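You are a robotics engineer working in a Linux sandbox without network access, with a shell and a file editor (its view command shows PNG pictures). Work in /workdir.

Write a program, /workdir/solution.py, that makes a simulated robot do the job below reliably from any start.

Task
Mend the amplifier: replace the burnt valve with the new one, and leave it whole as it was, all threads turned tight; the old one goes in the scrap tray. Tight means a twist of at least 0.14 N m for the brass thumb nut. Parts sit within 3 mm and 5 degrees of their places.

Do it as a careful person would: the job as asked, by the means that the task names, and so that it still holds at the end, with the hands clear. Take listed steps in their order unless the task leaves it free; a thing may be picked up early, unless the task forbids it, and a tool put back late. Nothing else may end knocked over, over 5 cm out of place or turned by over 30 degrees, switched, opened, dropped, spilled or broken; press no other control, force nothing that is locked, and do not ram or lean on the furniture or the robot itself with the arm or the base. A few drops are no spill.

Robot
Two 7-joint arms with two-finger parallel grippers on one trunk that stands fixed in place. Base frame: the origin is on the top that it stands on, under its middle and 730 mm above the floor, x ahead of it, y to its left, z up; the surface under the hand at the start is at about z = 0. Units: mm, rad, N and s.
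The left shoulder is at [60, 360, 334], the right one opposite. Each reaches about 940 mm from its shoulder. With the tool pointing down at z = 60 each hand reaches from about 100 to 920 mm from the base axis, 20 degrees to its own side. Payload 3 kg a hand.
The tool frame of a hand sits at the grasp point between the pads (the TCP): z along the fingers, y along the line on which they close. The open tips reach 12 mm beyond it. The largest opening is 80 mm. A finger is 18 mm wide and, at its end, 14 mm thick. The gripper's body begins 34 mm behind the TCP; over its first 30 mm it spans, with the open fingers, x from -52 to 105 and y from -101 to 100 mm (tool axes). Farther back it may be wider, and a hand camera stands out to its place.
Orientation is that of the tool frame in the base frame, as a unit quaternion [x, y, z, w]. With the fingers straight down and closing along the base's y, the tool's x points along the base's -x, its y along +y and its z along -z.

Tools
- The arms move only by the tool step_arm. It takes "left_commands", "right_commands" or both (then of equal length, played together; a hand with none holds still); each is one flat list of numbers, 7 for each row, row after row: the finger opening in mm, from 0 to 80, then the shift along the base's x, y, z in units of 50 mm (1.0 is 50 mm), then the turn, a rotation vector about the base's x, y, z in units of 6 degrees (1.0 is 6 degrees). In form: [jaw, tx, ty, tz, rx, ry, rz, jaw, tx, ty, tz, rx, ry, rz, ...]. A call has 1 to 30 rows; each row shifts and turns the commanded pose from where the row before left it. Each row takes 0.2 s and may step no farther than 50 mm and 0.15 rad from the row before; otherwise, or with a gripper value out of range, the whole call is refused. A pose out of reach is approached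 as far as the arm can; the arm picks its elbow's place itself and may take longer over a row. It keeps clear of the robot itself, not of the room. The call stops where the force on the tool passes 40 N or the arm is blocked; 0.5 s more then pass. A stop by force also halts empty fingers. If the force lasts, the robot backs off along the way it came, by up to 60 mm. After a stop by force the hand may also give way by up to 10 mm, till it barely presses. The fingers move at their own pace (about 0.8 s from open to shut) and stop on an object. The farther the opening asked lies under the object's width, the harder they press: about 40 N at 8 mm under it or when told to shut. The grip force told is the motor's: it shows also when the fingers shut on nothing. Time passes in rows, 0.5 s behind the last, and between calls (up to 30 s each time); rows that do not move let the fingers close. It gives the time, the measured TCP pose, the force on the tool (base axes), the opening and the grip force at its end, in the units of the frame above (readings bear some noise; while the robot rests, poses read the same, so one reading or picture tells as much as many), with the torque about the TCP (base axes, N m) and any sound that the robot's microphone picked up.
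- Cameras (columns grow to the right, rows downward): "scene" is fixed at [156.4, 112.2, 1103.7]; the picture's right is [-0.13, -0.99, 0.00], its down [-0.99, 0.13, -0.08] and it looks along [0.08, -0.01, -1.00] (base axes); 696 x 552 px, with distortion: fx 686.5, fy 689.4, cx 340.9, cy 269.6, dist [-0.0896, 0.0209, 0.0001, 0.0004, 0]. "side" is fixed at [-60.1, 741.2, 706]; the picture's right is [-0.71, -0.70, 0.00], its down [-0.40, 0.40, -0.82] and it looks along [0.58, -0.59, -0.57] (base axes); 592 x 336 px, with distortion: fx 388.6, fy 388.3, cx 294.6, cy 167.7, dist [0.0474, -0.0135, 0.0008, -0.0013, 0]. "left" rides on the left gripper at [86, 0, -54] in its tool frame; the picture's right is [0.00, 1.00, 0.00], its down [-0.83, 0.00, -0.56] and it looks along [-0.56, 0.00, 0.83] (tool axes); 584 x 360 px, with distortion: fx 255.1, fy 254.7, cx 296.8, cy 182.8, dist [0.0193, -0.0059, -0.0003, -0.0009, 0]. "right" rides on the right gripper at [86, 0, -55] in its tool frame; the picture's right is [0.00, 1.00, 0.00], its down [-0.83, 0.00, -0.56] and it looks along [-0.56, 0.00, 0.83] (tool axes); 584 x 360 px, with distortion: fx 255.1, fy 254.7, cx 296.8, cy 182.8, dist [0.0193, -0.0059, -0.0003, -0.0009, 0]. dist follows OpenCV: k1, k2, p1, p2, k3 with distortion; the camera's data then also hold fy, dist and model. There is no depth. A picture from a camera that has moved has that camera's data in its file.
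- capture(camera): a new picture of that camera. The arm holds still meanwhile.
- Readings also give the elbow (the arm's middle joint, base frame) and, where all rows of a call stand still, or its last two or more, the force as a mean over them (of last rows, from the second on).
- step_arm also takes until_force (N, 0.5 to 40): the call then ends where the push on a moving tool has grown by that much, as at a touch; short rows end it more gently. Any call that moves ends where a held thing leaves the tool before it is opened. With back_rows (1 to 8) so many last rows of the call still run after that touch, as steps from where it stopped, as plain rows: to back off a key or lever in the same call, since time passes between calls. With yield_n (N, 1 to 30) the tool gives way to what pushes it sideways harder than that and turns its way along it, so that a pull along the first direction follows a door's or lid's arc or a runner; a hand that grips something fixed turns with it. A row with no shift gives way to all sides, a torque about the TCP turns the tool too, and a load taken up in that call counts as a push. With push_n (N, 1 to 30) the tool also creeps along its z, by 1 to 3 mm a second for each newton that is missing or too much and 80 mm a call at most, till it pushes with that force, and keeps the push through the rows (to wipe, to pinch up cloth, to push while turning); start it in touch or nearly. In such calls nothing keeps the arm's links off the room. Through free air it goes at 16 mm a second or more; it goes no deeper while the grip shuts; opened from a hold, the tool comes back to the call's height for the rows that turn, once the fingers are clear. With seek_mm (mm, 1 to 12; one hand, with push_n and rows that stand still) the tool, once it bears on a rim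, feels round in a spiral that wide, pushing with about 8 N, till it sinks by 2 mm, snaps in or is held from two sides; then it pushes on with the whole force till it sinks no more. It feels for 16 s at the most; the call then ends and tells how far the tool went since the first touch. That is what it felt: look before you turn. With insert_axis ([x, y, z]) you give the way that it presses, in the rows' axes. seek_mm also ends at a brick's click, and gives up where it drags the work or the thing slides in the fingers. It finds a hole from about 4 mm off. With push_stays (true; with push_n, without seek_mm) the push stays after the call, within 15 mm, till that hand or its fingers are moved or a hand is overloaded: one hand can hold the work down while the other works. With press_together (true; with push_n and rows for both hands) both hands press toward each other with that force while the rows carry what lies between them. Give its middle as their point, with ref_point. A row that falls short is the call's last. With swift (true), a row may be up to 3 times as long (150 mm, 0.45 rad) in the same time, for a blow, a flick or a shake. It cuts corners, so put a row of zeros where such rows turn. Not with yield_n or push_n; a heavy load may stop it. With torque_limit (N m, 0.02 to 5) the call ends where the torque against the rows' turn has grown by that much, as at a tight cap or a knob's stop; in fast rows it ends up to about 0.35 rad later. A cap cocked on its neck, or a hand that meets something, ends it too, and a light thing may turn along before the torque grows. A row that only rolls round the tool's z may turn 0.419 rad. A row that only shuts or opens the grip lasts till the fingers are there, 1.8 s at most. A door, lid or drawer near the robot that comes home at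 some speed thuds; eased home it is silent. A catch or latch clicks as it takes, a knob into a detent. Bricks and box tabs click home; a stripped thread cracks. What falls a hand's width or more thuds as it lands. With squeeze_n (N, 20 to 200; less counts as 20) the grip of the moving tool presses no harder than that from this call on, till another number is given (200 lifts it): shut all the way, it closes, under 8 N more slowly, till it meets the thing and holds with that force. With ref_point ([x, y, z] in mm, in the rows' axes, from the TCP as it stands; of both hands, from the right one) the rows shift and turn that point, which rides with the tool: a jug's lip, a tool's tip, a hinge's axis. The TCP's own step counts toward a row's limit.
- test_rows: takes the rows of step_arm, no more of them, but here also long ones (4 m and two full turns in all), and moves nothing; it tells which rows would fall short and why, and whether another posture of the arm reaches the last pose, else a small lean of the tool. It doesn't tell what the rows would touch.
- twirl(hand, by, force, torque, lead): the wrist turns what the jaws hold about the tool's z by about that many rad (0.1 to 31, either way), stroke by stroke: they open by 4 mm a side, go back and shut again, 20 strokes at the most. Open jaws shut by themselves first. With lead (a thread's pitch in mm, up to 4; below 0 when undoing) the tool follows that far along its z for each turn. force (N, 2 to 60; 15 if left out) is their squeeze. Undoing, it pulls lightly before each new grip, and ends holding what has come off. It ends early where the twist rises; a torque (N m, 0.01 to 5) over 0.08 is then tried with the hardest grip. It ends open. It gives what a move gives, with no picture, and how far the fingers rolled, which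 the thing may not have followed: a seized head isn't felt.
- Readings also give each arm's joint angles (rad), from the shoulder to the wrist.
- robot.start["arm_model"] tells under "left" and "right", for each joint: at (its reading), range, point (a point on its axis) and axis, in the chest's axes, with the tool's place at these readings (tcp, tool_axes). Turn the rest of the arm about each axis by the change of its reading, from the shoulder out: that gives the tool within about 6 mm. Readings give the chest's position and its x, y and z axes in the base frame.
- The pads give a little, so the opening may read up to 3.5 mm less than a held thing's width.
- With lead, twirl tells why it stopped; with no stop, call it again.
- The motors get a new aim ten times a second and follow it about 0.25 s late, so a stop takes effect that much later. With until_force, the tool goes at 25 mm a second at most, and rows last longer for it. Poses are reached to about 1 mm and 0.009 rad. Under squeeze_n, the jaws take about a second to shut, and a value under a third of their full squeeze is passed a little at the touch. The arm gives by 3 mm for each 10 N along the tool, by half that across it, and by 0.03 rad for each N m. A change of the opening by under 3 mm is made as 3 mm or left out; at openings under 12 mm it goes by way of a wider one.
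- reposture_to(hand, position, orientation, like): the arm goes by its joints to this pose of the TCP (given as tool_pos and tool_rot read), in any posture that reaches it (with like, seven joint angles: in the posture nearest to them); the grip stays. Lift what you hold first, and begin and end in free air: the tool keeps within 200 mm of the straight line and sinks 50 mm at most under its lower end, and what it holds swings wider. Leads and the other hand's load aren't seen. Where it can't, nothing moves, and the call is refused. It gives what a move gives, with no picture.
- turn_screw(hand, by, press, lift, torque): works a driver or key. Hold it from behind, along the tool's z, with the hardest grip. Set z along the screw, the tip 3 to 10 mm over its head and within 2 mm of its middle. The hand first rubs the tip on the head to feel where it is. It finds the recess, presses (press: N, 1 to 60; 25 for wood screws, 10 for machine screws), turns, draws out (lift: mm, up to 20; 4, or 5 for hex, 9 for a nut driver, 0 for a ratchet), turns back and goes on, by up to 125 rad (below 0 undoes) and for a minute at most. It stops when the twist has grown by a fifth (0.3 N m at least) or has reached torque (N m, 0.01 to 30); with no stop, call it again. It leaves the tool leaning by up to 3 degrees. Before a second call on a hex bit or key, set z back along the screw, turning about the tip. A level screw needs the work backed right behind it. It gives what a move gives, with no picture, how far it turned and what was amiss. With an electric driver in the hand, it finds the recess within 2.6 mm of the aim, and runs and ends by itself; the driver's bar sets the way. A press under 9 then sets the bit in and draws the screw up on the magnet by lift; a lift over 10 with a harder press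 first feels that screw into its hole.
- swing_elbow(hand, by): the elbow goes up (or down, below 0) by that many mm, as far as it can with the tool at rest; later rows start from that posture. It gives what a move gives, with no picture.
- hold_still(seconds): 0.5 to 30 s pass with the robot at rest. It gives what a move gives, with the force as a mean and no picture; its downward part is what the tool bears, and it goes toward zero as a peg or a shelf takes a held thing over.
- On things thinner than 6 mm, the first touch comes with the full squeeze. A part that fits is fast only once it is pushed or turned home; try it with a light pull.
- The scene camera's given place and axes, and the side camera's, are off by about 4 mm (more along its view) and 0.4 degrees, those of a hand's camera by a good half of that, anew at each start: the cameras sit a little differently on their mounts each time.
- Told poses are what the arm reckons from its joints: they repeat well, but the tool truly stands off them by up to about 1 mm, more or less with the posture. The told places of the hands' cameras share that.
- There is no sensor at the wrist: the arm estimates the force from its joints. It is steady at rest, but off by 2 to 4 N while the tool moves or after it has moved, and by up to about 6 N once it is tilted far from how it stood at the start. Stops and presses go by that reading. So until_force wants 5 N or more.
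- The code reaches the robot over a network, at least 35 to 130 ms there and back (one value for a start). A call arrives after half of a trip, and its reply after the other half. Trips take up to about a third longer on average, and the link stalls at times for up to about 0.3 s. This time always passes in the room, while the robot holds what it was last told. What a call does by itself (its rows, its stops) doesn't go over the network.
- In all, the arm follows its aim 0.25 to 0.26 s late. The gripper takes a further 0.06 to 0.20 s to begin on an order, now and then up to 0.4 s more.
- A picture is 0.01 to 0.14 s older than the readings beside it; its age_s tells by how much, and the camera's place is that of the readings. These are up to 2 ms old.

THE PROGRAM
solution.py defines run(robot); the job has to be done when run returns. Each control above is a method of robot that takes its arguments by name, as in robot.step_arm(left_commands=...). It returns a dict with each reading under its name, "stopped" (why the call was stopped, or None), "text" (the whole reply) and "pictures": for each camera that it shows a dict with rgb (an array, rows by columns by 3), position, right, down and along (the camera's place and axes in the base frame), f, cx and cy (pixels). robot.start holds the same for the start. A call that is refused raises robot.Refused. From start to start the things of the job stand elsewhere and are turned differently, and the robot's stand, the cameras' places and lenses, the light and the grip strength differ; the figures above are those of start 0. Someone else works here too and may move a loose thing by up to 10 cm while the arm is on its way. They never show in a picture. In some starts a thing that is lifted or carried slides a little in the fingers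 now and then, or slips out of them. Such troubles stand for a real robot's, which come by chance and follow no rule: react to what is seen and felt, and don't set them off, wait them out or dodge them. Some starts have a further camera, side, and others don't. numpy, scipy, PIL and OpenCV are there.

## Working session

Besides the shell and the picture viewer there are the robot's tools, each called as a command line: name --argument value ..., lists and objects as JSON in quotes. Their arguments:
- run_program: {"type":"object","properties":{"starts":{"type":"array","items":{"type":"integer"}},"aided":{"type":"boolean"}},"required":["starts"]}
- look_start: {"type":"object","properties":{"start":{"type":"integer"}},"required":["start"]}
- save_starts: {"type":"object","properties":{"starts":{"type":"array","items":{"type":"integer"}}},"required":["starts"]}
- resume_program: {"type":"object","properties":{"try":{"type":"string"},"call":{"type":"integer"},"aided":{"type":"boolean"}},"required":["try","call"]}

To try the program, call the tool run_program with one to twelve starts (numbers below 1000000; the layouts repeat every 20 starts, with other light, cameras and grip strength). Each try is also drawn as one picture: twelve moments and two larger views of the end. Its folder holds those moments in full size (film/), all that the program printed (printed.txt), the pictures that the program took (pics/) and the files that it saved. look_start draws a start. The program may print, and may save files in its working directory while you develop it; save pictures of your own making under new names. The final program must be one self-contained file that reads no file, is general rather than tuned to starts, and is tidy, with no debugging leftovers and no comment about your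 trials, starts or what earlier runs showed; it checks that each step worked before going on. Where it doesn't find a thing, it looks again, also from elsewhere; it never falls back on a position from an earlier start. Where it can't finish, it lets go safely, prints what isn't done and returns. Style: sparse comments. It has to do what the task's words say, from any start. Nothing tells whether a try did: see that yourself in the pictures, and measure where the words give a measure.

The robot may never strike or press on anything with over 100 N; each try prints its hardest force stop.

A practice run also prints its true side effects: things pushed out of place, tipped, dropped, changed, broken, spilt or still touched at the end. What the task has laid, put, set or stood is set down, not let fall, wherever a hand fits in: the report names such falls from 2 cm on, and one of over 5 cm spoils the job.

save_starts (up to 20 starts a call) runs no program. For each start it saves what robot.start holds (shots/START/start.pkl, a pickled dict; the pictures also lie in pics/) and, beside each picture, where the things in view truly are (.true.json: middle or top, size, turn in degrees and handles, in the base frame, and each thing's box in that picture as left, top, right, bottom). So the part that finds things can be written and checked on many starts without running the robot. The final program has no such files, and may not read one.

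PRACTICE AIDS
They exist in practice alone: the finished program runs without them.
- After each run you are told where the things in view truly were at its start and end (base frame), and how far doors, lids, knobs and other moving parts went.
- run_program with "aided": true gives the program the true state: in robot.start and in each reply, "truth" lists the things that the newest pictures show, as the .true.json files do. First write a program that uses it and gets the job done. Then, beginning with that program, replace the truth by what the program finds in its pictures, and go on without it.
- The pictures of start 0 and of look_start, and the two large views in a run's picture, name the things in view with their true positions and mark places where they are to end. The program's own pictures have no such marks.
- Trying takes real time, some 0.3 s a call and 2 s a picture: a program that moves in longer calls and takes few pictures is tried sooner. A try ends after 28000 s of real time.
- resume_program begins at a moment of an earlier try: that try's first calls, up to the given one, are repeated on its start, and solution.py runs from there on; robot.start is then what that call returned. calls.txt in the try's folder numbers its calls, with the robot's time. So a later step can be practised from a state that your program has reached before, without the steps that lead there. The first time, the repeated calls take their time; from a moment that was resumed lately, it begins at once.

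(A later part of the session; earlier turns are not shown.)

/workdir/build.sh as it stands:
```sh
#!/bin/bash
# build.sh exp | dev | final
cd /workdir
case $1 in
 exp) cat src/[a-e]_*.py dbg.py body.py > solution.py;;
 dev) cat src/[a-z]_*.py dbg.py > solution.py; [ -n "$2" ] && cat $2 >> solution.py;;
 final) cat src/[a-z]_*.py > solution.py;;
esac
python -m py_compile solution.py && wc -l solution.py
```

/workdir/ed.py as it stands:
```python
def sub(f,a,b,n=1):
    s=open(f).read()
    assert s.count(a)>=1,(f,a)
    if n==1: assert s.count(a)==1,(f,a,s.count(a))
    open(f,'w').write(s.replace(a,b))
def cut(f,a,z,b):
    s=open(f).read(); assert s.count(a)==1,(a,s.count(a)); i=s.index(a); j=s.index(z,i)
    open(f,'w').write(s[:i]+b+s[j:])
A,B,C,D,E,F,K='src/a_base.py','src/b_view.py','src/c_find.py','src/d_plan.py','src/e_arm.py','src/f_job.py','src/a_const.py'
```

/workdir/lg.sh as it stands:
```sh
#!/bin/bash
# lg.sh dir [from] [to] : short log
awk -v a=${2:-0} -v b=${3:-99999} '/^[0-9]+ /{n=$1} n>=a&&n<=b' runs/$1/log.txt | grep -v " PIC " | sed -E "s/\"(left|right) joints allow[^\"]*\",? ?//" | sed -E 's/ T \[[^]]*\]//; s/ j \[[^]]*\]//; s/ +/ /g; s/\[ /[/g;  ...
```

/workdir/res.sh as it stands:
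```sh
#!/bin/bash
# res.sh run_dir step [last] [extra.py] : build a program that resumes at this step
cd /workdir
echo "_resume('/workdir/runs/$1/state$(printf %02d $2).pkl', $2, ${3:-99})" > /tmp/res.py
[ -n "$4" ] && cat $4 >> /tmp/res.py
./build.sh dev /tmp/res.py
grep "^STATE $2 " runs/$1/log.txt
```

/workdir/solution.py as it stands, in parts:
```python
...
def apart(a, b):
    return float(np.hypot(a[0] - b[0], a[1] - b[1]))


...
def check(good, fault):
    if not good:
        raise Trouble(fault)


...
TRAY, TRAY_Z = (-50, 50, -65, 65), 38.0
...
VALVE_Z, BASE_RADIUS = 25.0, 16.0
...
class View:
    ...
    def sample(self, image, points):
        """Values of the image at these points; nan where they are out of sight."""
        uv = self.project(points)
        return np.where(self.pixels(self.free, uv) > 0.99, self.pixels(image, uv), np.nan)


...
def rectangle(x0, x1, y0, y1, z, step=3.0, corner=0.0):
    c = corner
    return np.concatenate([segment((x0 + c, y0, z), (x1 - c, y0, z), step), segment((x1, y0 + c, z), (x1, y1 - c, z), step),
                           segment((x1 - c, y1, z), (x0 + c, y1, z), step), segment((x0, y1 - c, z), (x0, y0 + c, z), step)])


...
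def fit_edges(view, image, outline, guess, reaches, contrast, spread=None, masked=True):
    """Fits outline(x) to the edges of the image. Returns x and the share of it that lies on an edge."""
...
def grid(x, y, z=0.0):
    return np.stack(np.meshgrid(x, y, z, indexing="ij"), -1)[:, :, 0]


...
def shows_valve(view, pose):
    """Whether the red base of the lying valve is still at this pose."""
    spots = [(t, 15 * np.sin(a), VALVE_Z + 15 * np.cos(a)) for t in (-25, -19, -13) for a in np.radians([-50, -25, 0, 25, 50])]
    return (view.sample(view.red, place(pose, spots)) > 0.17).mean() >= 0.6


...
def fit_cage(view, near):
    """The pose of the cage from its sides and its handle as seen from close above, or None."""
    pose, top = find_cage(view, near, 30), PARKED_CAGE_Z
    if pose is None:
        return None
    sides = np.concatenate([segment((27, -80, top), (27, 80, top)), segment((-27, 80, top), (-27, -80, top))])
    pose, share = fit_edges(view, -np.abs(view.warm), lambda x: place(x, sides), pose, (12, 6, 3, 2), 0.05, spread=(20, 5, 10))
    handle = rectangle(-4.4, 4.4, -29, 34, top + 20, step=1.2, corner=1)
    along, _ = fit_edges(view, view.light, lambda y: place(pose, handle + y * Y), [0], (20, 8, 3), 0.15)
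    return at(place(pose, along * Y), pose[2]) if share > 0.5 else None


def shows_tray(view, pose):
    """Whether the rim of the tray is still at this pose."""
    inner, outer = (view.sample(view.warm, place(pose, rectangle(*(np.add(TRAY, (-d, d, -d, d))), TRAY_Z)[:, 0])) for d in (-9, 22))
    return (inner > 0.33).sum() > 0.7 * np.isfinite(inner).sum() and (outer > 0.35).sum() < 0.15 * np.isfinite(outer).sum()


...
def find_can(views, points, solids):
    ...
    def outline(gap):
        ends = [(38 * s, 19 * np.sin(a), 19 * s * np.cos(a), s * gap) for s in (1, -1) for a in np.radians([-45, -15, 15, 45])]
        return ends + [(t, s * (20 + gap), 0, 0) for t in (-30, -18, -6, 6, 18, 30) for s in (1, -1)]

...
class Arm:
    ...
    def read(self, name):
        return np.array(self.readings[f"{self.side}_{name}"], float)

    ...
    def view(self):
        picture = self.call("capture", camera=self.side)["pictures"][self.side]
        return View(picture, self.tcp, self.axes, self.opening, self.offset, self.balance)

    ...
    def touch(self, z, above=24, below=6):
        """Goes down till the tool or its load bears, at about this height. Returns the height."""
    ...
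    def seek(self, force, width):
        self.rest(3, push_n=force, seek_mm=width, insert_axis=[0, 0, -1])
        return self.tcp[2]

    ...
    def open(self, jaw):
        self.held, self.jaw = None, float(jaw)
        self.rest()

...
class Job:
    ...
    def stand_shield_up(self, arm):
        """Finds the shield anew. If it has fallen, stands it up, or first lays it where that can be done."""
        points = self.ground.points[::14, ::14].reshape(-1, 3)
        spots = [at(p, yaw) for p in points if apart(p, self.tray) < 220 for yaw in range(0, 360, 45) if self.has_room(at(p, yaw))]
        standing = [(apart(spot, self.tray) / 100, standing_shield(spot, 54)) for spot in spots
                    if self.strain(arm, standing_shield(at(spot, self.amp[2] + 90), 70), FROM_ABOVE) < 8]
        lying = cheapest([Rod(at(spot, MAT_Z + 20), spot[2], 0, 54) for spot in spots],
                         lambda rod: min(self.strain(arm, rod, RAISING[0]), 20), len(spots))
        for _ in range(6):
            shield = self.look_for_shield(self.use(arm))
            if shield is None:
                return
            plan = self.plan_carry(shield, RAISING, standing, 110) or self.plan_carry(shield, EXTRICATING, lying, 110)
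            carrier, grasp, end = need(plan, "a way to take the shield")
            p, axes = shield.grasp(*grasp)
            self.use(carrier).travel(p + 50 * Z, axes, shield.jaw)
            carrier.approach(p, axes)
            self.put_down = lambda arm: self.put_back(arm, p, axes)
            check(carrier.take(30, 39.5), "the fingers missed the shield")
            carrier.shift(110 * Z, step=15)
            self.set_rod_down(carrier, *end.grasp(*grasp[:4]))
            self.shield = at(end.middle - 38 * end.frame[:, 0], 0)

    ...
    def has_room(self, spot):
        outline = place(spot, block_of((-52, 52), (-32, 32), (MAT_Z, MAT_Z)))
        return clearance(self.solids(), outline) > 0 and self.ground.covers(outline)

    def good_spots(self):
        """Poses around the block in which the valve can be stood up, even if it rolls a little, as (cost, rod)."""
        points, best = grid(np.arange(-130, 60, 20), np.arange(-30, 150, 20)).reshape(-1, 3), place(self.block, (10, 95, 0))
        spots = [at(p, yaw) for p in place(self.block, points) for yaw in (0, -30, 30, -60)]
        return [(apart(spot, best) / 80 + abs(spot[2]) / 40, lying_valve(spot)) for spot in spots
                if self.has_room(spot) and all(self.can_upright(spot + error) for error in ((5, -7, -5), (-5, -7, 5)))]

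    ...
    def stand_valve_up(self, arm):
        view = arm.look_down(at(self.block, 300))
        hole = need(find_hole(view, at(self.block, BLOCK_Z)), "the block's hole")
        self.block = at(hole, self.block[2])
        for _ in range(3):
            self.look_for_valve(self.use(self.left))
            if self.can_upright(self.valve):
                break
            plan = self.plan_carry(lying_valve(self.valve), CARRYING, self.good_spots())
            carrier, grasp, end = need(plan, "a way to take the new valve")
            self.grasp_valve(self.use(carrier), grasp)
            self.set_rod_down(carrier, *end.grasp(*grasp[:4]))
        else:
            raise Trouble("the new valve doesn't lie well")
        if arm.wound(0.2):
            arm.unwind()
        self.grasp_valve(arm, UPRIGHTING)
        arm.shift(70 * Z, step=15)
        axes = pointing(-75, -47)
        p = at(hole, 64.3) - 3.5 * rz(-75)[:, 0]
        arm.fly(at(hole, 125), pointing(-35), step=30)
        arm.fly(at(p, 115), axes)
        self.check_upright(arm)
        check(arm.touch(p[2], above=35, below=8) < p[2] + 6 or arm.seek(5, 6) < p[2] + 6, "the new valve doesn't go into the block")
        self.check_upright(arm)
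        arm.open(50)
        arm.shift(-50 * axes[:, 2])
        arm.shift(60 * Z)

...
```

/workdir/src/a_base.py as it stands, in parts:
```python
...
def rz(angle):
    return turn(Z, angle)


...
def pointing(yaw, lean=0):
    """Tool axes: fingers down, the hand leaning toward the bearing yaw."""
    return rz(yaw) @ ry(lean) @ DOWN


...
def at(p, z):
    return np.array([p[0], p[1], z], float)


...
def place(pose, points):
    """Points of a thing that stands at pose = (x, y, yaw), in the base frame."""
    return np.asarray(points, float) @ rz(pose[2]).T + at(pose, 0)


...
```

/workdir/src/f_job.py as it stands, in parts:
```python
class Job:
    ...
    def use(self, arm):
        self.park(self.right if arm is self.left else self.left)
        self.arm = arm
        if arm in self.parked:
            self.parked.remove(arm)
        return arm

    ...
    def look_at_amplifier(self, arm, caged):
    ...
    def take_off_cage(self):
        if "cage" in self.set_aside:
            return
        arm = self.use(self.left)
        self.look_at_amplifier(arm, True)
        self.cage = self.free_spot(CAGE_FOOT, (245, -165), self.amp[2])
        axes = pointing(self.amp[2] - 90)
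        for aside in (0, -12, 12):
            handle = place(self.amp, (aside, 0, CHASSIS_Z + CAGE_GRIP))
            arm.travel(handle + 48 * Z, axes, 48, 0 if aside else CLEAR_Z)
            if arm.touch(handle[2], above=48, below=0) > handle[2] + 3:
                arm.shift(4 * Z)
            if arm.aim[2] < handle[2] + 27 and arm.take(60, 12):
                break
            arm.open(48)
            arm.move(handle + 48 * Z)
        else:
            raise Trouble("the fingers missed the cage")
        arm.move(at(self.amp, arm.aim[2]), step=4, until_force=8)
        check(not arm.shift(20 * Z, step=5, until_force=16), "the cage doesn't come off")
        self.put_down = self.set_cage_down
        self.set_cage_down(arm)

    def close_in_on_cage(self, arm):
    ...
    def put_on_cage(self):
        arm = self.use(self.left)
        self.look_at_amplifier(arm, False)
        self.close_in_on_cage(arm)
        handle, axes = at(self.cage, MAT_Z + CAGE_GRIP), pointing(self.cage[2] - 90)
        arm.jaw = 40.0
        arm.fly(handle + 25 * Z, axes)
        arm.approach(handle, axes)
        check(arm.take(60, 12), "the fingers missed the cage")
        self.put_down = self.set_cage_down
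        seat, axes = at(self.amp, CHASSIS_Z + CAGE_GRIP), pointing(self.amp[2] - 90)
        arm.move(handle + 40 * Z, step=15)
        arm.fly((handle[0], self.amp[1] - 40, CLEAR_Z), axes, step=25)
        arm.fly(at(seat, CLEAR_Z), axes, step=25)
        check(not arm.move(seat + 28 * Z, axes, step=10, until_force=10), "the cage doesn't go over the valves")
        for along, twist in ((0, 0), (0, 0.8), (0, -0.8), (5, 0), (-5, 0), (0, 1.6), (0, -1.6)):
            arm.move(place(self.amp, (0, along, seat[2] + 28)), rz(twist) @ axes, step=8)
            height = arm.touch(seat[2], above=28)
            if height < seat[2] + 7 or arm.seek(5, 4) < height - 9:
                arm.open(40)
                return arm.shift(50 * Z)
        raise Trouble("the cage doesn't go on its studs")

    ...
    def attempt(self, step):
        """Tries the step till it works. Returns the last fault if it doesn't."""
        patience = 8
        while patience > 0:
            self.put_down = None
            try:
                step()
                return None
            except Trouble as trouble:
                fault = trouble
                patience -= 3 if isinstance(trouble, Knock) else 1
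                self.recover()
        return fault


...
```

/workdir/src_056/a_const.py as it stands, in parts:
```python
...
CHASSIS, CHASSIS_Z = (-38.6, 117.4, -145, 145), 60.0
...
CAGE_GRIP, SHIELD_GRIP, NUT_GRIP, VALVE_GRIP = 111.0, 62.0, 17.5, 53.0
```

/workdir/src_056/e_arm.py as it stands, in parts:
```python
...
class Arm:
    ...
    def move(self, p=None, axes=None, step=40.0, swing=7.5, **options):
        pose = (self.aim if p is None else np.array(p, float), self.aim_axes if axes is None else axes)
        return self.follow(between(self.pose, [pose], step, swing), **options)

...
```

```bash
cd /workdir; cat > t.py <<'E'
from ed import *
sub(F,'''        arm = self.use(self.left)
        self.look_at_amplifier(arm, False)
        self.close_in_on_cage(arm)
''','''        arm, earlier = self.use(self.left), self.amp
        self.look_at_amplifier(arm, False)
        # The two hands' cameras differ a little; across the cage, where its grip corrects nothing, take their mean.
        middle = np.clip((earlier - self.amp)[:2] @ rz(self.amp[2])[:2, 0] / 2, -2, 2)
        self.close_in_on_cage(arm)
''')
sub(F,'''        seat, axes = at(self.amp, CHASSIS_Z + CAGE_GRIP), pointing(self.amp[2] - 90)
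        arm.move(handle + 40''','''        seat, axes = place(self.amp, (middle, 0, CHASSIS_Z + CAGE_GRIP)), pointing(self.amp[2] - 90)
        arm.move(handle + 40''')
sub(F,'''        for along, twist in ((0, 0), (0, 0.8), (0, -0.8), (5, 0), (-5, 0), (0, 1.6), (0, -1.6)):
            arm.move(place(self.amp, (0, along, seat[2] + 28)), rz(twist) @ axes, step=8)
''','''        errors = np.diag([2.5, 5, 0.8])
        for across, along, twist in [0 * X, *errors, *-errors, 1.6 * Z, -1.6 * Z]:
            arm.move(place(self.amp, (middle + across, along, seat[2] + 28)), rz(twist) @ axes, step=8)
''')
E
python t.py
cat > t.py <<'E'
from ed import *
sub(F,'''        errors = np.diag([2.5, 5, 0.8])
        for across, along, twist in [0 * X, *errors, *-errors, 1.6 * Z, -1.6 * Z]:
''','''        for across, along, twist in (0 * X, 2.5 * X, -2.5 * X, 0.8 * Z, -0.8 * Z, 5 * Y, -5 * Y, 1.6 * Z, -1.6 * Z):
''')
sub(F,'''        # The two hands' cameras differ a little; across the cage, where its grip corrects nothing, take their mean.
''','''        # The two hands' cameras differ a little. Along the cage that cancels out; across it, take their mean.
''')
E
python t.py; ./res.sh 058_start176 8 9; cat /tmp/inj2.py
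```

```text
1600 solution.py
STATE 8 call 296
_done = set()
def _k(robot, n): return int(abs(robot.start['left_tool_pos'][0]) * 10) % n
_poc = Job.put_on_cage
def _poc2(self):
    if 'c' not in _done:
        _done.add('c')
        d = [(0, 80, 0), (60, 0, 0), (0, -90, 0), (-50, 50, 12), (50, -60, -15), (30, 30, 25), (20, 15, 8), (-15, -20, -6)][_k(self.left.robot, 8)]
        self.cage = self.cage + d; print('cage belief', d)
    return _poc(self)
Job.put_on_cage = _poc2
```

resume_program --try "058_start176" --call 296 --aided true

```text
start 176: the program ran to its end; ended at 482 s after 26 calls; force stops 0; side effects: none; picture: runs/060_start176/film.png
truly, at the start (base frame, mm): valve cage middle [352.0, 75.0, 117.0], turned -90.0 degrees; new valve middle [392.0, 295.0, 25.0], turned 93.0 degrees; output valve middle [352.0, 75.0, 93.0], turned -90.0 degrees; rectifier valve middle [352.0, 19.0, 90.0], turned -90.0 degrees; valve shield middle [352.0, 131.0, 98.0], turned -90.0 degrees; brass thumb nut middle [352.0, 199.0, 70.0], turned -90.0 degrees; brass thumb nut middle [352.0, -49.0, 70.0], turned -90.0 degrees; scrap tray top [439.0, -215.0, 14.0], turned -90.0 degrees; leaflet middle [604.0, 75.0, 143.0], turned -90.0 degrees; scrap tray middle [439.0, -215.0, 24.0], turned -90.0 degrees
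truly, at the end (base frame, mm): valve cage middle [352.0, 75.0, 117.0], turned -90.0 degrees; new valve middle [353.0, 131.0, 87.0], turned -88.0 degrees; output valve middle [353.0, 75.0, 93.0], turned -90.0 degrees; rectifier valve middle [353.0, 19.0, 90.0], turned -90.0 degrees; valve shield middle [353.0, 131.0, 98.0], turned -90.0 degrees; brass thumb nut middle [382.0, 203.0, 67.0], turned 34.0 degrees; brass thumb nut middle [381.0, -58.0, 67.0], turned 175.0 degrees; burnt valve middle [433.0, -220.0, 28.0], turned -157.0 degrees; scrap tray top [440.0, -215.0, 14.0], turned -90.0 degrees
```

```bash
cd /workdir; cat > t.py <<'E'
from ed import *
sub(F,'''            except Trouble as trouble:
                fault = trouble''','''            except (Trouble, ValueError) as trouble:
                fault = trouble''')
E
python t.py; ./build.sh dev /tmp/inj2.py
```

```text
1609 solution.py
```

run_program --starts '[200,201,202,203,204,205,206,207]' --aided true

```text
start 200: the program ran to its end; ended at 788 s after 524 calls; force stops 0; side effects: none; picture: runs/061_start200/film.png
truly, at the start (base frame, mm): valve cage middle [352.0, 125.0, 117.0], turned -90.0 degrees; new valve middle [389.0, 397.0, 25.0], turned -123.0 degrees; output valve middle [352.0, 125.0, 93.0], turned -90.0 degrees; rectifier valve middle [352.0, 69.0, 90.0], turned -90.0 degrees; valve shield middle [352.0, 181.0, 98.0], turned -90.0 degrees; brass thumb nut middle [352.0, 249.0, 70.0], turned -90.0 degrees; brass thumb nut middle [352.0, 1.0, 70.0], turned -90.0 degrees; scrap tray top [439.0, -165.0, 14.0], turned -90.0 degrees; leaflet middle [604.0, 125.0, 143.0], turned -90.0 degrees; scrap tray middle [439.0, -165.0, 24.0], turned -90.0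 degrees; amplifier chassis middle [385.0, 125.0, 66.0], turned -90.0 degrees; blue job board middle [440.0, 125.0, 13.0], turned -90.0 degrees
truly, at the end (base frame, mm): valve cage middle [353.0, 124.0, 117.0], turned -90.0 degrees; new valve middle [352.0, 180.0, 88.0], turned -88.0 degrees; output valve middle [352.0, 125.0, 93.0], turned -90.0 degrees; rectifier valve middle [353.0, 69.0, 90.0], turned -90.0 degrees; valve shield middle [352.0, 181.0, 98.0], turned -89.0 degrees; brass thumb nut middle [352.0, 249.0, 70.0], turned -92.0 degrees; brass thumb nut middle [353.0, 1.0, 70.0], turned 11.0 degrees; burnt valve middle [436.0, -170.0, 28.0], turned -155.0 degrees; scrap tray top [440.0, -165.0, 14.0], turned -90.0 degrees
! 219 ['fit_new_valve', 'stand_valve_up'] the left arm can't reach
cage belief (-15, -20, -6)

start 201: the program ran to its end; ended at 770 s after 496 calls; force stops 0; side effects: none; picture: runs/061_start201/film.png
truly, at the start (base frame, mm): valve cage middle [352.0, 75.0, 117.0], turned -90.0 degrees; new valve middle [261.0, 184.0, 25.0], turned -173.0 degrees; output valve middle [352.0, 75.0, 93.0], turned -90.0 degrees; rectifier valve middle [352.0, 19.0, 90.0], turned -90.0 degrees; valve shield middle [352.0, 131.0, 98.0], turned -90.0 degrees; brass thumb nut middle [352.0, 199.0, 70.0], turned -90.0 degrees; brass thumb nut middle [352.0, -49.0, 70.0], turned -90.0 degrees; scrap tray top [439.0, -215.0, 14.0], turned -90.0 degrees; scrap tray middle [439.0, -215.0, 24.0], turned -90.0 degrees; leaflet middle [604.0, 75.0, 143.0], turned -90.0 degrees
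truly, at the end (base frame, mm): valve cage middle [352.0, 75.0, 117.0], turned -90.0 degrees; new valve middle [352.0, 131.0, 87.0], turned -89.0 degrees; output valve middle [352.0, 75.0, 93.0], turned -90.0 degrees; rectifier valve middle [352.0, 19.0, 90.0], turned -90.0 degrees; valve shield middle [352.0, 131.0, 98.0], turned -91.0 degrees; brass thumb nut middle [352.0, 199.0, 70.0], turned -5.0 degrees; brass thumb nut middle [352.0, -49.0, 70.0], turned 124.0 degrees; burnt valve middle [438.0, -222.0, 28.0], turned -156.0 degrees; scrap tray top [440.0, -215.0, 14.0], turned -90.0 degrees
cage belief (20, 15, 8)

start 202: the program ran to its end; ended at 727 s after 491 calls; force stops 0; side effects: none; picture: runs/061_start202/film.png
truly, at the start (base frame, mm): valve cage middle [352.0, 75.0, 117.0], turned -90.0 degrees; new valve middle [353.0, 257.0, 25.0], turned -56.0 degrees; output valve middle [352.0, 75.0, 93.0], turned -90.0 degrees; rectifier valve middle [352.0, 19.0, 90.0], turned -90.0 degrees; valve shield middle [352.0, 131.0, 98.0], turned -90.0 degrees; brass thumb nut middle [352.0, 199.0, 70.0], turned -90.0 degrees; brass thumb nut middle [352.0, -49.0, 70.0], turned -90.0 degrees; scrap tray top [439.0, -215.0, 14.0], turned -90.0 degrees; scrap tray middle [439.0, -215.0, 24.0], turned -90.0 degrees; leaflet middle [604.0, 75.0, 143.0], turned -90.0 degrees; amplifier chassis middle [385.0, 75.0, 66.0], turned -90.0 degrees
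truly, at the end (base frame, mm): valve cage middle [352.0, 75.0, 117.0], turned -90.0 degrees; new valve middle [353.0, 131.0, 88.0], turned -90.0 degrees; output valve middle [353.0, 75.0, 93.0], turned -90.0 degrees; rectifier valve middle [353.0, 19.0, 90.0], turned -90.0 degrees; valve shield middle [353.0, 131.0, 98.0], turned -91.0 degrees; brass thumb nut middle [353.0, 199.0, 70.0], turned -145.0 degrees; brass thumb nut middle [353.0, -49.0, 70.0], turned -23.0 degrees; burnt valve middle [427.0, -220.0, 28.0], turned -151.0 degrees; scrap tray top [440.0, -215.0, 14.0], turned -90.0 degrees
cage belief (-50, 50, 12)
! 298 ['put_on_cage', 'close_in_on_cage'] the cage has moved

start 203: the program ran to its end; ended at 727 s after 483 calls; force stops 0; side effects: none; picture: runs/061_start203/film.png
truly, at the start (base frame, mm): valve cage middle [352.0, 25.0, 117.0], turned -90.0 degrees; new valve middle [391.0, 294.0, 25.0], turned 89.0 degrees; output valve middle [352.0, 25.0, 93.0], turned -90.0 degrees; rectifier valve middle [352.0, -31.0, 90.0], turned -90.0 degrees; valve shield middle [352.0, 81.0, 98.0], turned -90.0 degrees; brass thumb nut middle [352.0, 149.0, 70.0], turned -90.0 degrees; brass thumb nut middle [352.0, -99.0, 70.0], turned -90.0 degrees; scrap tray top [439.0, -265.0, 14.0], turned -90.0 degrees; leaflet middle [604.0, 25.0, 143.0], turned -90.0 degrees; scrap tray middle [439.0, -265.0, 24.0], turned -90.0 degrees; amplifier chassis middle [385.0, 25.0, 66.0], turned -90.0 degrees
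truly, at the end (base frame, mm): valve cage middle [353.0, 25.0, 117.0], turned -90.0 degrees; output valve middle [353.0, 25.0, 93.0], turned -90.0 degrees; rectifier valve middle [353.0, -31.0, 90.0], turned -90.0 degrees; valve shield middle [353.0, 81.0, 98.0], turned -89.0 degrees; brass thumb nut middle [353.0, 149.0, 70.0], turned -101.0 degrees; brass thumb nut middle [353.0, -99.0, 70.0], turned 79.0 degrees; burnt valve middle [437.0, -271.0, 28.0], turned -155.0 degrees; scrap tray top [440.0, -265.0, 14.0], turned -90.0 degrees
cage belief (30, 30, 25)
! 300 ['put_on_cage', 'close_in_on_cage'] the cage has moved

start 204: the program ran to its end; ended at 808 s after 541 calls; force stops 1, the hardest at 40 N; side effects: none; picture: runs/061_start204/film.png
truly, at the start (base frame, mm): valve cage middle [352.0, 75.0, 117.0], turned -90.0 degrees; new valve middle [268.0, 166.0, 25.0], turned -68.0 degrees; output valve middle [352.0, 75.0, 93.0], turned -90.0 degrees; rectifier valve middle [352.0, 19.0, 90.0], turned -90.0 degrees; valve shield middle [352.0, 131.0, 98.0], turned -90.0 degrees; brass thumb nut middle [352.0, 199.0, 70.0], turned -90.0 degrees; brass thumb nut middle [352.0, -49.0, 70.0], turned -90.0 degrees; scrap tray top [439.0, -215.0, 14.0], turned -90.0 degrees; leaflet middle [604.0, 75.0, 143.0], turned -90.0 degrees; scrap tray middle [439.0, -215.0, 24.0], turned -90.0 degrees; amplifier chassis middle [385.0, 75.0, 66.0], turned -90.0 degrees
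truly, at the end (base frame, mm): valve cage middle [353.0, 75.0, 117.0], turned -90.0 degrees; new valve middle [353.0, 131.0, 88.0], turned -90.0 degrees; output valve middle [353.0, 75.0, 93.0], turned -90.0 degrees; rectifier valve middle [352.0, 19.0, 90.0], turned -90.0 degrees; valve shield middle [353.0, 131.0, 98.0], turned -90.0 degrees; brass thumb nut middle [353.0, 199.0, 70.0], turned 129.0 degrees; brass thumb nut middle [352.0, -49.0, 70.0], turned 163.0 degrees; burnt valve middle [437.0, -222.0, 28.0], turned -154.0 degrees; scrap tray top [440.0, -215.0, 14.0], turned -90.0 degrees
! 89 ['take_off_nut', 'g'] the left arm was stopped
! 312 ['put_on_shield', 'travel'] a part slipped out of the hand
cage belief (20, 15, 8)

start 205: the program ran to its end; ended at 765 s after 498 calls; force stops 0; side effects: none; picture: runs/061_start205/film.png
truly, at the start (base frame, mm): valve cage middle [352.0, 75.0, 117.0], turned -90.0 degrees; new valve middle [255.0, 154.0, 25.0], turned 155.0 degrees; output valve middle [352.0, 75.0, 93.0], turned -90.0 degrees; rectifier valve middle [352.0, 19.0, 90.0], turned -90.0 degrees; valve shield middle [352.0, 131.0, 98.0], turned -90.0 degrees; brass thumb nut middle [352.0, 199.0, 70.0], turned -90.0 degrees; brass thumb nut middle [352.0, -49.0, 70.0], turned -90.0 degrees; scrap tray top [439.0, -215.0, 14.0], turned -90.0 degrees; leaflet middle [604.0, 75.0, 143.0], turned -90.0 degrees; scrap tray middle [439.0, -215.0, 24.0], turned -90.0 degrees
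truly, at the end (base frame, mm): valve cage middle [351.0, 75.0, 117.0], turned -90.0 degrees; new valve middle [352.0, 131.0, 87.0], turned -90.0 degrees; output valve middle [352.0, 75.0, 93.0], turned -90.0 degrees; rectifier valve middle [352.0, 19.0, 90.0], turned -90.0 degrees; valve shield middle [352.0, 131.0, 98.0], turned -89.0 degrees; brass thumb nut middle [352.0, 199.0, 70.0], turned 69.0 degrees; brass thumb nut middle [352.0, -49.0, 70.0], turned -140.0 degrees; burnt valve middle [431.0, -214.0, 28.0], turned -156.0 degrees; scrap tray top [439.0, -215.0, 14.0], turned -90.0 degrees
cage belief (50, -60, -15)
! 308 ['put_on_cage', 'close_in_on_cage'] the cage has moved

start 206: the program ran to its end; ended at 767 s after 504 calls; force stops 0; side effects: none; picture: runs/061_start206/film.png
truly, at the start (base frame, mm): valve cage middle [352.0, 25.0, 117.0], turned -90.0 degrees; new valve middle [262.0, 155.0, 25.0], turned 53.0 degrees; output valve middle [352.0, 25.0, 93.0], turned -90.0 degrees; rectifier valve middle [352.0, -31.0, 90.0], turned -90.0 degrees; valve shield middle [352.0, 81.0, 98.0], turned -90.0 degrees; brass thumb nut middle [352.0, 149.0, 70.0], turned -90.0 degrees; brass thumb nut middle [352.0, -99.0, 70.0], turned -90.0 degrees; scrap tray top [439.0, -265.0, 14.0], turned -90.0 degrees; leaflet middle [604.0, 25.0, 143.0], turned -90.0 degrees; scrap tray middle [439.0, -265.0, 24.0], turned -90.0 degrees; amplifier chassis middle [385.0, 25.0, 66.0], turned -90.0 degrees
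truly, at the end (base frame, mm): valve cage middle [353.0, 24.0, 117.0], turned -90.0 degrees; output valve middle [353.0, 25.0, 93.0], turned -90.0 degrees; rectifier valve middle [353.0, -31.0, 90.0], turned -90.0 degrees; valve shield middle [353.0, 81.0, 98.0], turned -90.0 degrees; brass thumb nut middle [353.0, 149.0, 70.0], turned -66.0 degrees; brass thumb nut middle [353.0, -99.0, 70.0], turned 15.0 degrees; burnt valve middle [434.0, -271.0, 28.0], turned -153.0 degrees; scrap tray top [440.0, -265.0, 14.0], turned -90.0 degrees
cage belief (-50, 50, 12)
! 314 ['put_on_cage', 'close_in_on_cage'] the cage has moved

start 207: the program ran to its end; ended at 760 s after 507 calls; force stops 0; side effects: none; picture: runs/061_start207/film.png
truly, at the start (base frame, mm): valve cage middle [352.0, 75.0, 117.0], turned -90.0 degrees; new valve middle [386.0, 324.0, 25.0], turned -87.0 degrees; output valve middle [352.0, 75.0, 93.0], turned -90.0 degrees; rectifier valve middle [352.0, 19.0, 90.0], turned -90.0 degrees; valve shield middle [352.0, 131.0, 98.0], turned -90.0 degrees; brass thumb nut middle [352.0, 199.0, 70.0], turned -90.0 degrees; brass thumb nut middle [352.0, -49.0, 70.0], turned -90.0 degrees; scrap tray top [439.0, -215.0, 14.0], turned -90.0 degrees; scrap tray middle [439.0, -215.0, 24.0], turned -90.0 degrees; leaflet middle [604.0, 75.0, 143.0], turned -90.0 degrees; amplifier chassis middle [385.0, 75.0, 66.0], turned -90.0 degrees; blue job board middle [440.0, 75.0, 13.0], turned -90.0 degrees
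truly, at the end (base frame, mm): valve cage middle [353.0, 75.0, 117.0], turned -90.0 degrees; new valve middle [353.0, 131.0, 87.0], turned -89.0 degrees; output valve middle [353.0, 75.0, 93.0], turned -90.0 degrees; rectifier valve middle [353.0, 19.0, 90.0], turned -90.0 degrees; valve shield middle [353.0, 131.0, 98.0], turned -104.0 degrees; brass thumb nut middle [353.0, 199.0, 70.0], turned -95.0 degrees; brass thumb nut middle [353.0, -49.0, 70.0], turned 51.0 degrees; burnt valve middle [430.0, -212.0, 28.0], turned -159.0 degrees; scrap tray top [440.0, -215.0, 14.0], turned -90.0 degrees
! 160 ['take_off_shield', 'set_shield_down'] a part slipped out of the hand
! 171 ['take_off_shield', 'set_shield_down'] a part slipped out of the hand
cage belief (-15, -20, -6)
```

```bash
cd /workdir; W=250 ./lg.sh 061_start204 78 100; echo; W=200 ./lg.sh 061_start200 205 226; echo; W=200 ./lg.sh 061_start207 155 185
```

```text
 TRUTH [('output valve', [353.0, 75.0, 93.0], -90.0, 0), ('rectifier valve', [353.0, 19.0, 90.0], -90.0, 0), ('valve shield', [353.0, 131.0, 98.0], -90.0, 0), ('brass thumb nutL', [379.0, 206.0, 67.0], 170.0, 0), ('brass thumb nutR', [353.0, -49.0, 7
 = fit_chassis [354.57 76.86 0.14] <- ['[350. 72. 0.]']
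 = find_nut [354.54 -47.03 77.] <- ['[354.87 -47.14 77.]']
79 113.6 l take_off_nut/close_in_on_nut/fly at [353.9 -47. 122.1] F [1.1 -1.3 -1.] op 32.3 0.0 
 = find_nut [354.36 -47.25 77.] <- ['[354.54 -47.03 77.]']
81 114.5 l take_off_nut/close_in_on_nut/fly at [354.1 -47.8 99.1] F [1.1 -0.7 0.] op 32.3 0.0 
 = find_nut [354.55 -47.37 77.] <- ['[354.36 -47.25 77.]']
83 115.4 l take_off_nut/close_in_on_nut/fly at [355.3 -47.3 97.] F [1.1 -1.5 -1.5] op 32.3 0.0 
84 116.6 l take_off_nut/close_in_on_nut/approach {'until_force': 9} at [354.9 -47.6 80.9] F [0.4 -1.5 -1.1] op 32.3 0.0 
85 117.3 l take_off_nut/g/feel_nut at [354. -46.8 101.6] F [0.8 -0.9 -2.1] op 32.3 0.0 
86 118.5 l take_off_nut/g/feel_nut at [354.1 -47. 101.8] F [0.8 -1.1 -2.1] op 0.0 28.4 
87 119.5 l take_off_nut/g/feel_nut {'squeeze_n': 25} at [354.1 -47. 101.8] F [0.9 -1. -2.1] op 0.0 28.9 
88 120.2 l feel_nut/g/touch at [354.2 -46.9 99.7] F [1.1 -0.4 -2.1] op 0.0 28.6 
89 121.4 l feel_nut/g/touch {'until_force': 5.5} at [354.5 -47.3 92.3] F [0.9 -0.8 -1.6] op 0.0 0.0 ['stop 3 : the force on the tool passed its limit at 40 N (the readings are from after the ']
!!! TROUBLE ('the left arm was stopped',) ['attempt', 'take_off_nut', 'g', 'feel_nut', 'g', 'touch']
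90 122.6 l attempt/recover/open at [355.2 -47.1 92.1] F [1.2 -1.1 -1.6] op 32.3 0.0 
91 123.5 l attempt/recover at [355.1 -46.7 152.6] F [0.7 -0.1 -0.1] op 32.3 0.0 
92 124.7 l look_at_end/travel/fly at [355.1 -46.4 266.1] F [0.1 -0.8 -0.9] op 32.3 0.0 
93 125.5 l look_at_end/travel/fly at [350.7 -51.7 265.9] F [1.3 -1.5 -1.1] op 32.3 0.1 
94 126.3 l look_at_end/travel/fly at [349.8 -51.9 229.8] F [1. 0.3 -0.6] op 32.3 0.0 
 = fit_chassis [354.45 76.99 0.15] <- ['[350. 72. 0.]']
 = find_nut [354.33 -46.71 77.] <- ['[354.78 -47.01 77.]']
96 127.7 l take_off_nut/close_in_on_nut/fly at [354.2 -46.6 121.4] F [0.4 -1.5 -1.1] op 32.3 0.1 
 = find_nut [353.99 -47.23 77.] <- ['[354.33 -46.71 77.]']
98 128.5 l take_off_nut/close_in_on_nut/fly at [354.2 -47.3 98.9] F [0.1 -1.5 -0.5] op 32.3 0.0 
 = find_nut [354.16 -47.31 77.] <- ['[353.99 -47.23 77.]']
100 129.4 l take_off_nut/close_in_on_nut/fly at [354.1 -47.1 97.2] F [-0.5 -1.6 -0.1] op 32.3 0.1 

205 315.6 l look_down/travel/fly at [440.9 324.7 376.4] F [1.1 2.7 0.1] op 79.8 0.1 
 = find_valve [384.19 394.04 238.] <- ['[400.02 322.89 463.83]', '[440. -164. 0.]']
207 317.0 l look_down/travel/fly at [424.8 395. 265.7] F [0. 0.6 3.1] op 79.8 0.1 
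208 318.0 l look_down/travel/fly at [425.1 394.2 206.5] F [1. 1.9 2.6] op 79.8 0.0 
 = find_valve [386.91 395.48 237.5] <- ['[384.19 394.04 238.]', '[440. -164. 0.]']
210 319.9 l unwind/travel/fly at [424.9 393.7 266.1] F [0.5 1.6 -0.6] op 79.8 0.1 
211 321.5 l unwind/travel/fly at [480. 360.3 400.4] F [-2.2 -0.1 0.4] op 79.8 0.2 
212 323.9 l plan_carry/park/fly at [349.9 664.9 440.] F [1.4 -0.6 2.5] op 79.8 0.0 
 = reaches True <- []
 = plan_carry (<<run_path>.Arm object at 0x7fb63c3d56a0>, (0, 0, 17, 9, 12), <<run_path>.Rod object at 0x7fb63c30dd90>) <- []
214 329.0 l grasp_valve/travel/fly at [364.3 523.2 352.4] F [-0.5 -0.1 2.1] op 43.8 0.1 
215 331.4 l grasp_valve/travel/fly at [376.3 381.7 265.8] F [-0.8 -0.1 2.3] op 43.8 0.0 
216 332.7 l grasp_valve/travel/fly at [376.3 381.8 134.1] F [-0.1 0.4 2.2] op 43.8 0.0 
 = find_valve [389.08 397.2 236.] <- ['[386.91 395.48 237.5]']
218 333.9 l grasp_valve/travel/fly at [376.6 382.2 103.] F [0.2 0.3 2.5] op 43.8 0.0 ["left hand out of reach, approached as far as the arm can: row 2 (row 2: the arm would meet the robot's body; s"]
219 334.7 l grasp_valve/travel/fly at [376.2 382.2 133.7] F [-0.3 -0.7 3.2] op 43.8 0.1 
!!! TROUBLE ("the left arm can't reach",) ['attempt', 'fit_new_valve', 'stand_valve_up', 'grasp_valve', 'travel', 'fly']
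220 335.7 l attempt/recover/open at [376.1 382.2 133.8] F [-1.7 -1. 2.1] op 51.8 0.1 
221 336.7 l attempt/recover at [375.9 382.4 194.5] F [-1. -0.6 2.6] op 51.8 0.0 
222 337.7 l look_at_block/travel/fly at [375.5 382.1 265.7] F [-2.1 -2.3 2.9] op 51.8 0.1 
223 340.1 l look_at_block/travel/fly at [391.2 377.7 265.9] F [-1.6 -0.7 1.1] op 59.8 0.0 
224 342.5 l look_at_block/travel/fly at [407. 375.1 266.2] F [-1.3 0. 1.7] op 59.8 0.1 
225 343.9 l look_at_block/travel/fly at [407.2 374.2 125.3] F [-0.1 -0.4 2.3] op 59.8 0.1 
 = find_base None <- ['[426.6 374.42 26.]', '[1. 0. 0.]']
 = find_stripe None <- ['[426.6 374.42 26.]']

155 235.4 r reach_into_socket/travel/fly at [352.8 132.2 266.2] F [2.4 -1.4 0.] op 56.4 0.0 
156 236.6 r reach_into_socket/travel/fly at [352.4 132.3 157.9] F [-0.1 -1.6 0.1] op 56.4 0.1 
157 238.6 r take_off_shield/reach_into_socket/approach {'until_force': 9} at [353. 132. 122.8] F [0.6 -0.5 0.1] op 56.4 0.0 
158 240.5 r take_off_shield/take/grip {'squeeze_n': 30} at [352.7 132.1 122.7] F [0. -0.7 0.] op 39.4 26.2 
159 241.8 r attempt/take_off_shield at [352.9 131.9 137.4] F [1.4 0.8 -1.4] op 39.4 26.5 ['heard: pop']
160 243.0 r attempt/take_off_shield/set_shield_down at [352.5 131.7 199.3] F [0.7 0. -1.3] op 26.2 0.1 ['stop 4 : the held thing left the tool; the commanded pose is now the measured one']
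!!! TROUBLE ('a part slipped out of the hand',) ['attempt', 'take_off_shield', 'set_shield_down']
161 244.0 r attempt/recover/open at [352.5 131.8 199.6] F [0.9 0.2 -1.5] op 34.4 0.0 
162 244.9 r attempt/recover at [352.2 131.1 259.3] F [0.3 -1. -1.] op 34.4 0.1 
163 245.7 r look_down/travel/fly at [352.1 132.2 265.9] F [0.1 -1.4 -1.9] op 34.4 0.1 
164 248.8 r look_down/travel/fly at [434.3 75.9 336.] F [0.6 -1.4 0.1] op 79.8 0.1 
 TRUTH [('valve shield', [353.0, 131.0, 99.0], -89.0, 0)]
 = fit_chassis [352.57 75.64 -0.07] <- ['[352.8 75.78 -0.16]']
166 252.1 r reach_into_socket/travel/fly at [353.8 131.8 266.1] F [0.9 -2. -0.1] op 56.5 0.0 
167 253.3 r reach_into_socket/travel/fly at [353.1 131.7 158.] F [0.2 -1. -0.5] op 56.5 0.1 
168 255.3 r take_off_shield/reach_into_socket/approach {'until_force': 9} at [353. 131.5 121.9] F [-0.5 -0.6 -1.3] op 56.5 0.1 
169 257.3 r take_off_shield/take/grip {'squeeze_n': 30} at [353. 131.5 121.9] F [-0.5 -0.6 -1.] op 39.4 26.4 
170 258.5 r attempt/take_off_shield at [353.3 131.9 137.2] F [0.1 -1.1 -2.4] op 39.4 26.7 
171 260.2 r attempt/take_off_shield/set_shield_down at [353.2 131.7 233.1] F [-0.1 -2.1 -2.2] op 20.0 0.0 ['stop 5 : the held thing left the tool; the commanded pose is now the measured one']
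!!! TROUBLE ('a part slipped out of the hand',) ['attempt', 'take_off_shield', 'set_shield_down']
172 261.2 r attempt/recover/open at [353.3 131.9 233.] F [0. -0.6 -1.6] op 32.0 0.0 
173 262.1 r attempt/recover at [353.1 131.1 293.4] F [0.5 -1.4 -1.2] op 32.0 0.0 
174 265.3 r look_down/travel/fly at [433.4 75.6 337.4] F [0.3 -1.1 0.] op 80.0 0.1 
 TRUTH [('valve shield', [353.0, 131.0, 99.0], -104.0, 0)]
 = fit_chassis [352.89 75.81 -0.11] <- ['[352.57 75.64 -0.07]']
176 268.5 r reach_into_socket/travel/fly at [352.8 131.4 266.] F [2.2 0.1 0.1] op 56.2 0.0 
177 269.7 r reach_into_socket/travel/fly at [353.2 132. 158.] F [0.7 -0.9 0.1] op 56.2 0.1 
178 271.7 r take_off_shield/reach_into_socket/approach {'until_force': 9} at [353.3 131.5 121.8] F [0.6 0.2 -0.7] op 56.2 0.0 
179 273.6 r take_off_shield/take/grip {'squeeze_n': 30} at [353.1 131.4 122.1] F [1.4 1.1 -1.4] op 40.0 26.2 
180 274.7 r attempt/take_off_shield at [352.9 131.2 136.8] F [0.6 -0.6 -2.7] op 40.0 26.2 
181 276.3 r attempt/take_off_shield/set_shield_down at [352.8 131.1 234.4] F [0.8 -0.5 -2.5] op 40.0 26.7 
182 278.6 r set_shield_down/travel/fly at [399.8 -110.7 234.5] F [1.6 1.1 -1.4] op 40.0 25.9 
183 280.2 r set_shield_down/travel/fly at [399.5 -110.1 101.3] F [1.2 -1.1 0.4] op 40.0 25.9 
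184 281.0 r set_shield_down/g/touch at [399.7 -110.3 95.6] F [0.7 -0.4 -0.1] op 40.0 26.4 
185 282.9 r set_shield_down/g/touch {'until_force': 5.5} at [400. -110.3 70.5] F [1. -0.1 -0.4] op 40.0 26.0 ['stop 6 : the force on the tool changed by as much as was asked; the commanded pose now l'
 = touch 70.5 <- []
```

```bash
cd /workdir; cp -r src src_061; cat > build.sh <<'E'
#!/bin/bash
# build.sh dev [extra.py] | final
cd /workdir
python - <<'P'
import glob
parts=[open(f).read().strip('\n') for f in sorted(glob.glob('src/[a-z]_*.py'))]
open('solution.py','w').write('\n\n\n'.join(parts)+'\n')
P
if [ "$1" = dev ]; then cat dbg.py >> solution.py; [ -n "$2" ] && cat $2 >> solution.py; fi
python -m py_compile solution.py && wc -l solution.py
E
./build.sh final; python - <<'E'
import ast,re
s=open('solution.py').read(); t=ast.parse(s)
names=set()
for n in ast.walk(t):
    if isinstance(n,(ast.FunctionDef,ast.ClassDef)): names.add(n.name)
    if isinstance(n,ast.Attribute) and isinstance(n.ctx,ast.Store): names.add(n.attr)
    if isinstance(n,ast.Name) and isinstance(n.ctx,ast.Store): names.add(n.id)
    if isinstance(n,ast.arg): names.add(n.arg)
for n in sorted(names):
    c=len(re.findall(r'\b'+n+r'\b',s))
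    if c<2: print('unused',n)
# per-function unused locals
for f in ast.walk(t):
    if isinstance(f,ast.FunctionDef):
        st={n.id for n in ast.walk(f) if isinstance(n,ast.Name) and isinstance(n.ctx,ast.Store)}|{a.arg for a in f.args.args}
        ld={n.id for n in ast.walk(f) if isinstance(n,ast.Name) and isinstance(n.ctx,ast.Load)}
        u=st-ld-{'_','self'}
        if u: print(f.name,u)
print(max(len(l) for l in s.split('\n')), sum(len(l)>125 for l in s.split('\n')))
for i,l in enumerate(s.split('\n')):
    if len(l)>125: print(i+1,len(l))
E
python -m pyflakes solution.py 2>&1 | head; grep -n "#" solution.py
```

```text
1488 solution.py
unused run
grip_nut {'p'}
132 7
383 127
404 127
412 132
440 127
1156 131
1294 126
1368 132
python3.13: No module named pyflakes
87:# Boxes are (x0, x1, y0, y1) in a thing's own axes. The amplifier's start under the middle of its cage.
100:# Heights of the TCP, with the part standing on the mat or the chassis.
561:# Grasps of a rod: (flip, lean toward its top end, place along it, distance of the TCP from its axis, roll about it).
808:    # Finding things
857:    # The thumb nuts. end is 1 for the left one, which the right arm works, and -1 for the right one.
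1031:    # The cage
1082:        # The two hands' cameras differ a little. Along the cage that cancels out; across it, take their mean.
1104:    # The shield and the burnt valve
1238:    # The new valve
1436:    # The order of work
```

```bash
cd /workdir; for n in 383 404 412 440 1156 1294 1368; do sed -n ${n}p solution.py; done; cat > t.py <<'E'
from ed import *
sub(K,"The amplifier's start under the middle of its cage.","The amplifier's origin is under the middle of its cage.")
sub(C,'''    spots = [(t, 15 * np.sin(a), VALVE_Z + 15 * np.cos(a)) for t in (-25, -19, -13) for a in np.radians([-50, -25, 0, 25, 50])]
''','''    around = np.radians([-50, -25, 0, 25, 50])
    spots = [(t, 15 * np.sin(a), VALVE_Z + 15 * np.cos(a)) for t in (-25, -19, -13) for a in around]
''')
sub(C,'''    pose, share = fit_edges(view, -np.abs(view.warm), lambda x: place(x, sides), pose, (12, 6, 3, 2), 0.05, spread=(20, 5, 10))
''','''    steel = -np.abs(view.warm)
    pose, share = fit_edges(view, steel, lambda x: place(x, sides), pose, (12, 6, 3, 2), 0.05, spread=(20, 5, 10))
''')
sub(C,'''    inner, outer = (view.sample(view.warm, place(pose, rectangle(*(np.add(TRAY, (-d, d, -d, d))), TRAY_Z)[:, 0])) for d in (-9, 22))
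''','''    outlines = (rectangle(*np.add(TRAY, (-d, d, -d, d)), TRAY_Z)[:, 0] for d in (-9, 22))
    inner, outer = (view.sample(view.warm, place(pose, outline)) for outline in outlines)
''')
sub(C,'''        ends = [(38 * s, 19 * np.sin(a), 19 * s * np.cos(a), s * gap) for s in (1, -1) for a in np.radians([-45, -15, 15, 45])]
''','''        around = np.radians([-45, -15, 15, 45])
        ends = [(38 * s, 19 * np.sin(a), 19 * s * np.cos(a), s * gap) for s in (1, -1) for a in around]
''')
sub(F,'''        spots = [at(p, yaw) for p in points if apart(p, self.tray) < 220 for yaw in range(0, 360, 45) if self.has_room(at(p, yaw))]
''','''        spots = [at(p, yaw) for p in points if apart(p, self.tray) < 220
                 for yaw in range(0, 360, 45) if self.has_room(at(p, yaw))]
''')
sub(F,'''        points, best = grid(np.arange(-130, 60, 20), np.arange(-30, 150, 20)).reshape(-1, 3), place(self.block, (10, 95, 0))
''','''        points = grid(np.arange(-130, 60, 20), np.arange(-30, 150, 20)).reshape(-1, 3)
        best = place(self.block, (10, 95, 0))
''')
sub(F,'''        check(arm.touch(p[2], above=35, below=8) < p[2] + 6 or arm.seek(5, 6) < p[2] + 6, "the new valve doesn't go into the block")
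''','''        entered = arm.touch(p[2], above=35, below=8) < p[2] + 6 or arm.seek(5, 6) < p[2] + 6
        check(entered, "the new valve doesn't go into the block")
''')
E
python t.py; ./build.sh final
```

```text
    spots = [(t, 15 * np.sin(a), VALVE_Z + 15 * np.cos(a)) for t in (-25, -19, -13) for a in np.radians([-50, -25, 0, 25, 50])]
    pose, share = fit_edges(view, -np.abs(view.warm), lambda x: place(x, sides), pose, (12, 6, 3, 2), 0.05, spread=(20, 5, 10))
    inner, outer = (view.sample(view.warm, place(pose, rectangle(*(np.add(TRAY, (-d, d, -d, d))), TRAY_Z)[:, 0])) for d in (-9, 22))
        ends = [(38 * s, 19 * np.sin(a), 19 * s * np.cos(a), s * gap) for s in (1, -1) for a in np.radians([-45, -15, 15, 45])]
        spots = [at(p, yaw) for p in points if apart(p, self.tray) < 220 for yaw in range(0, 360, 45) if self.has_room(at(p, yaw))]
                 for first, (arm, grasp) in cheapest(list(itertools.product((self.left, self.right), grasps)), grasp_cost, 40)
        check(arm.touch(p[2], above=35, below=8) < p[2] + 6 or arm.seek(5, 6) < p[2] + 6, "the new valve doesn't go into the block")
1495 solution.py
```

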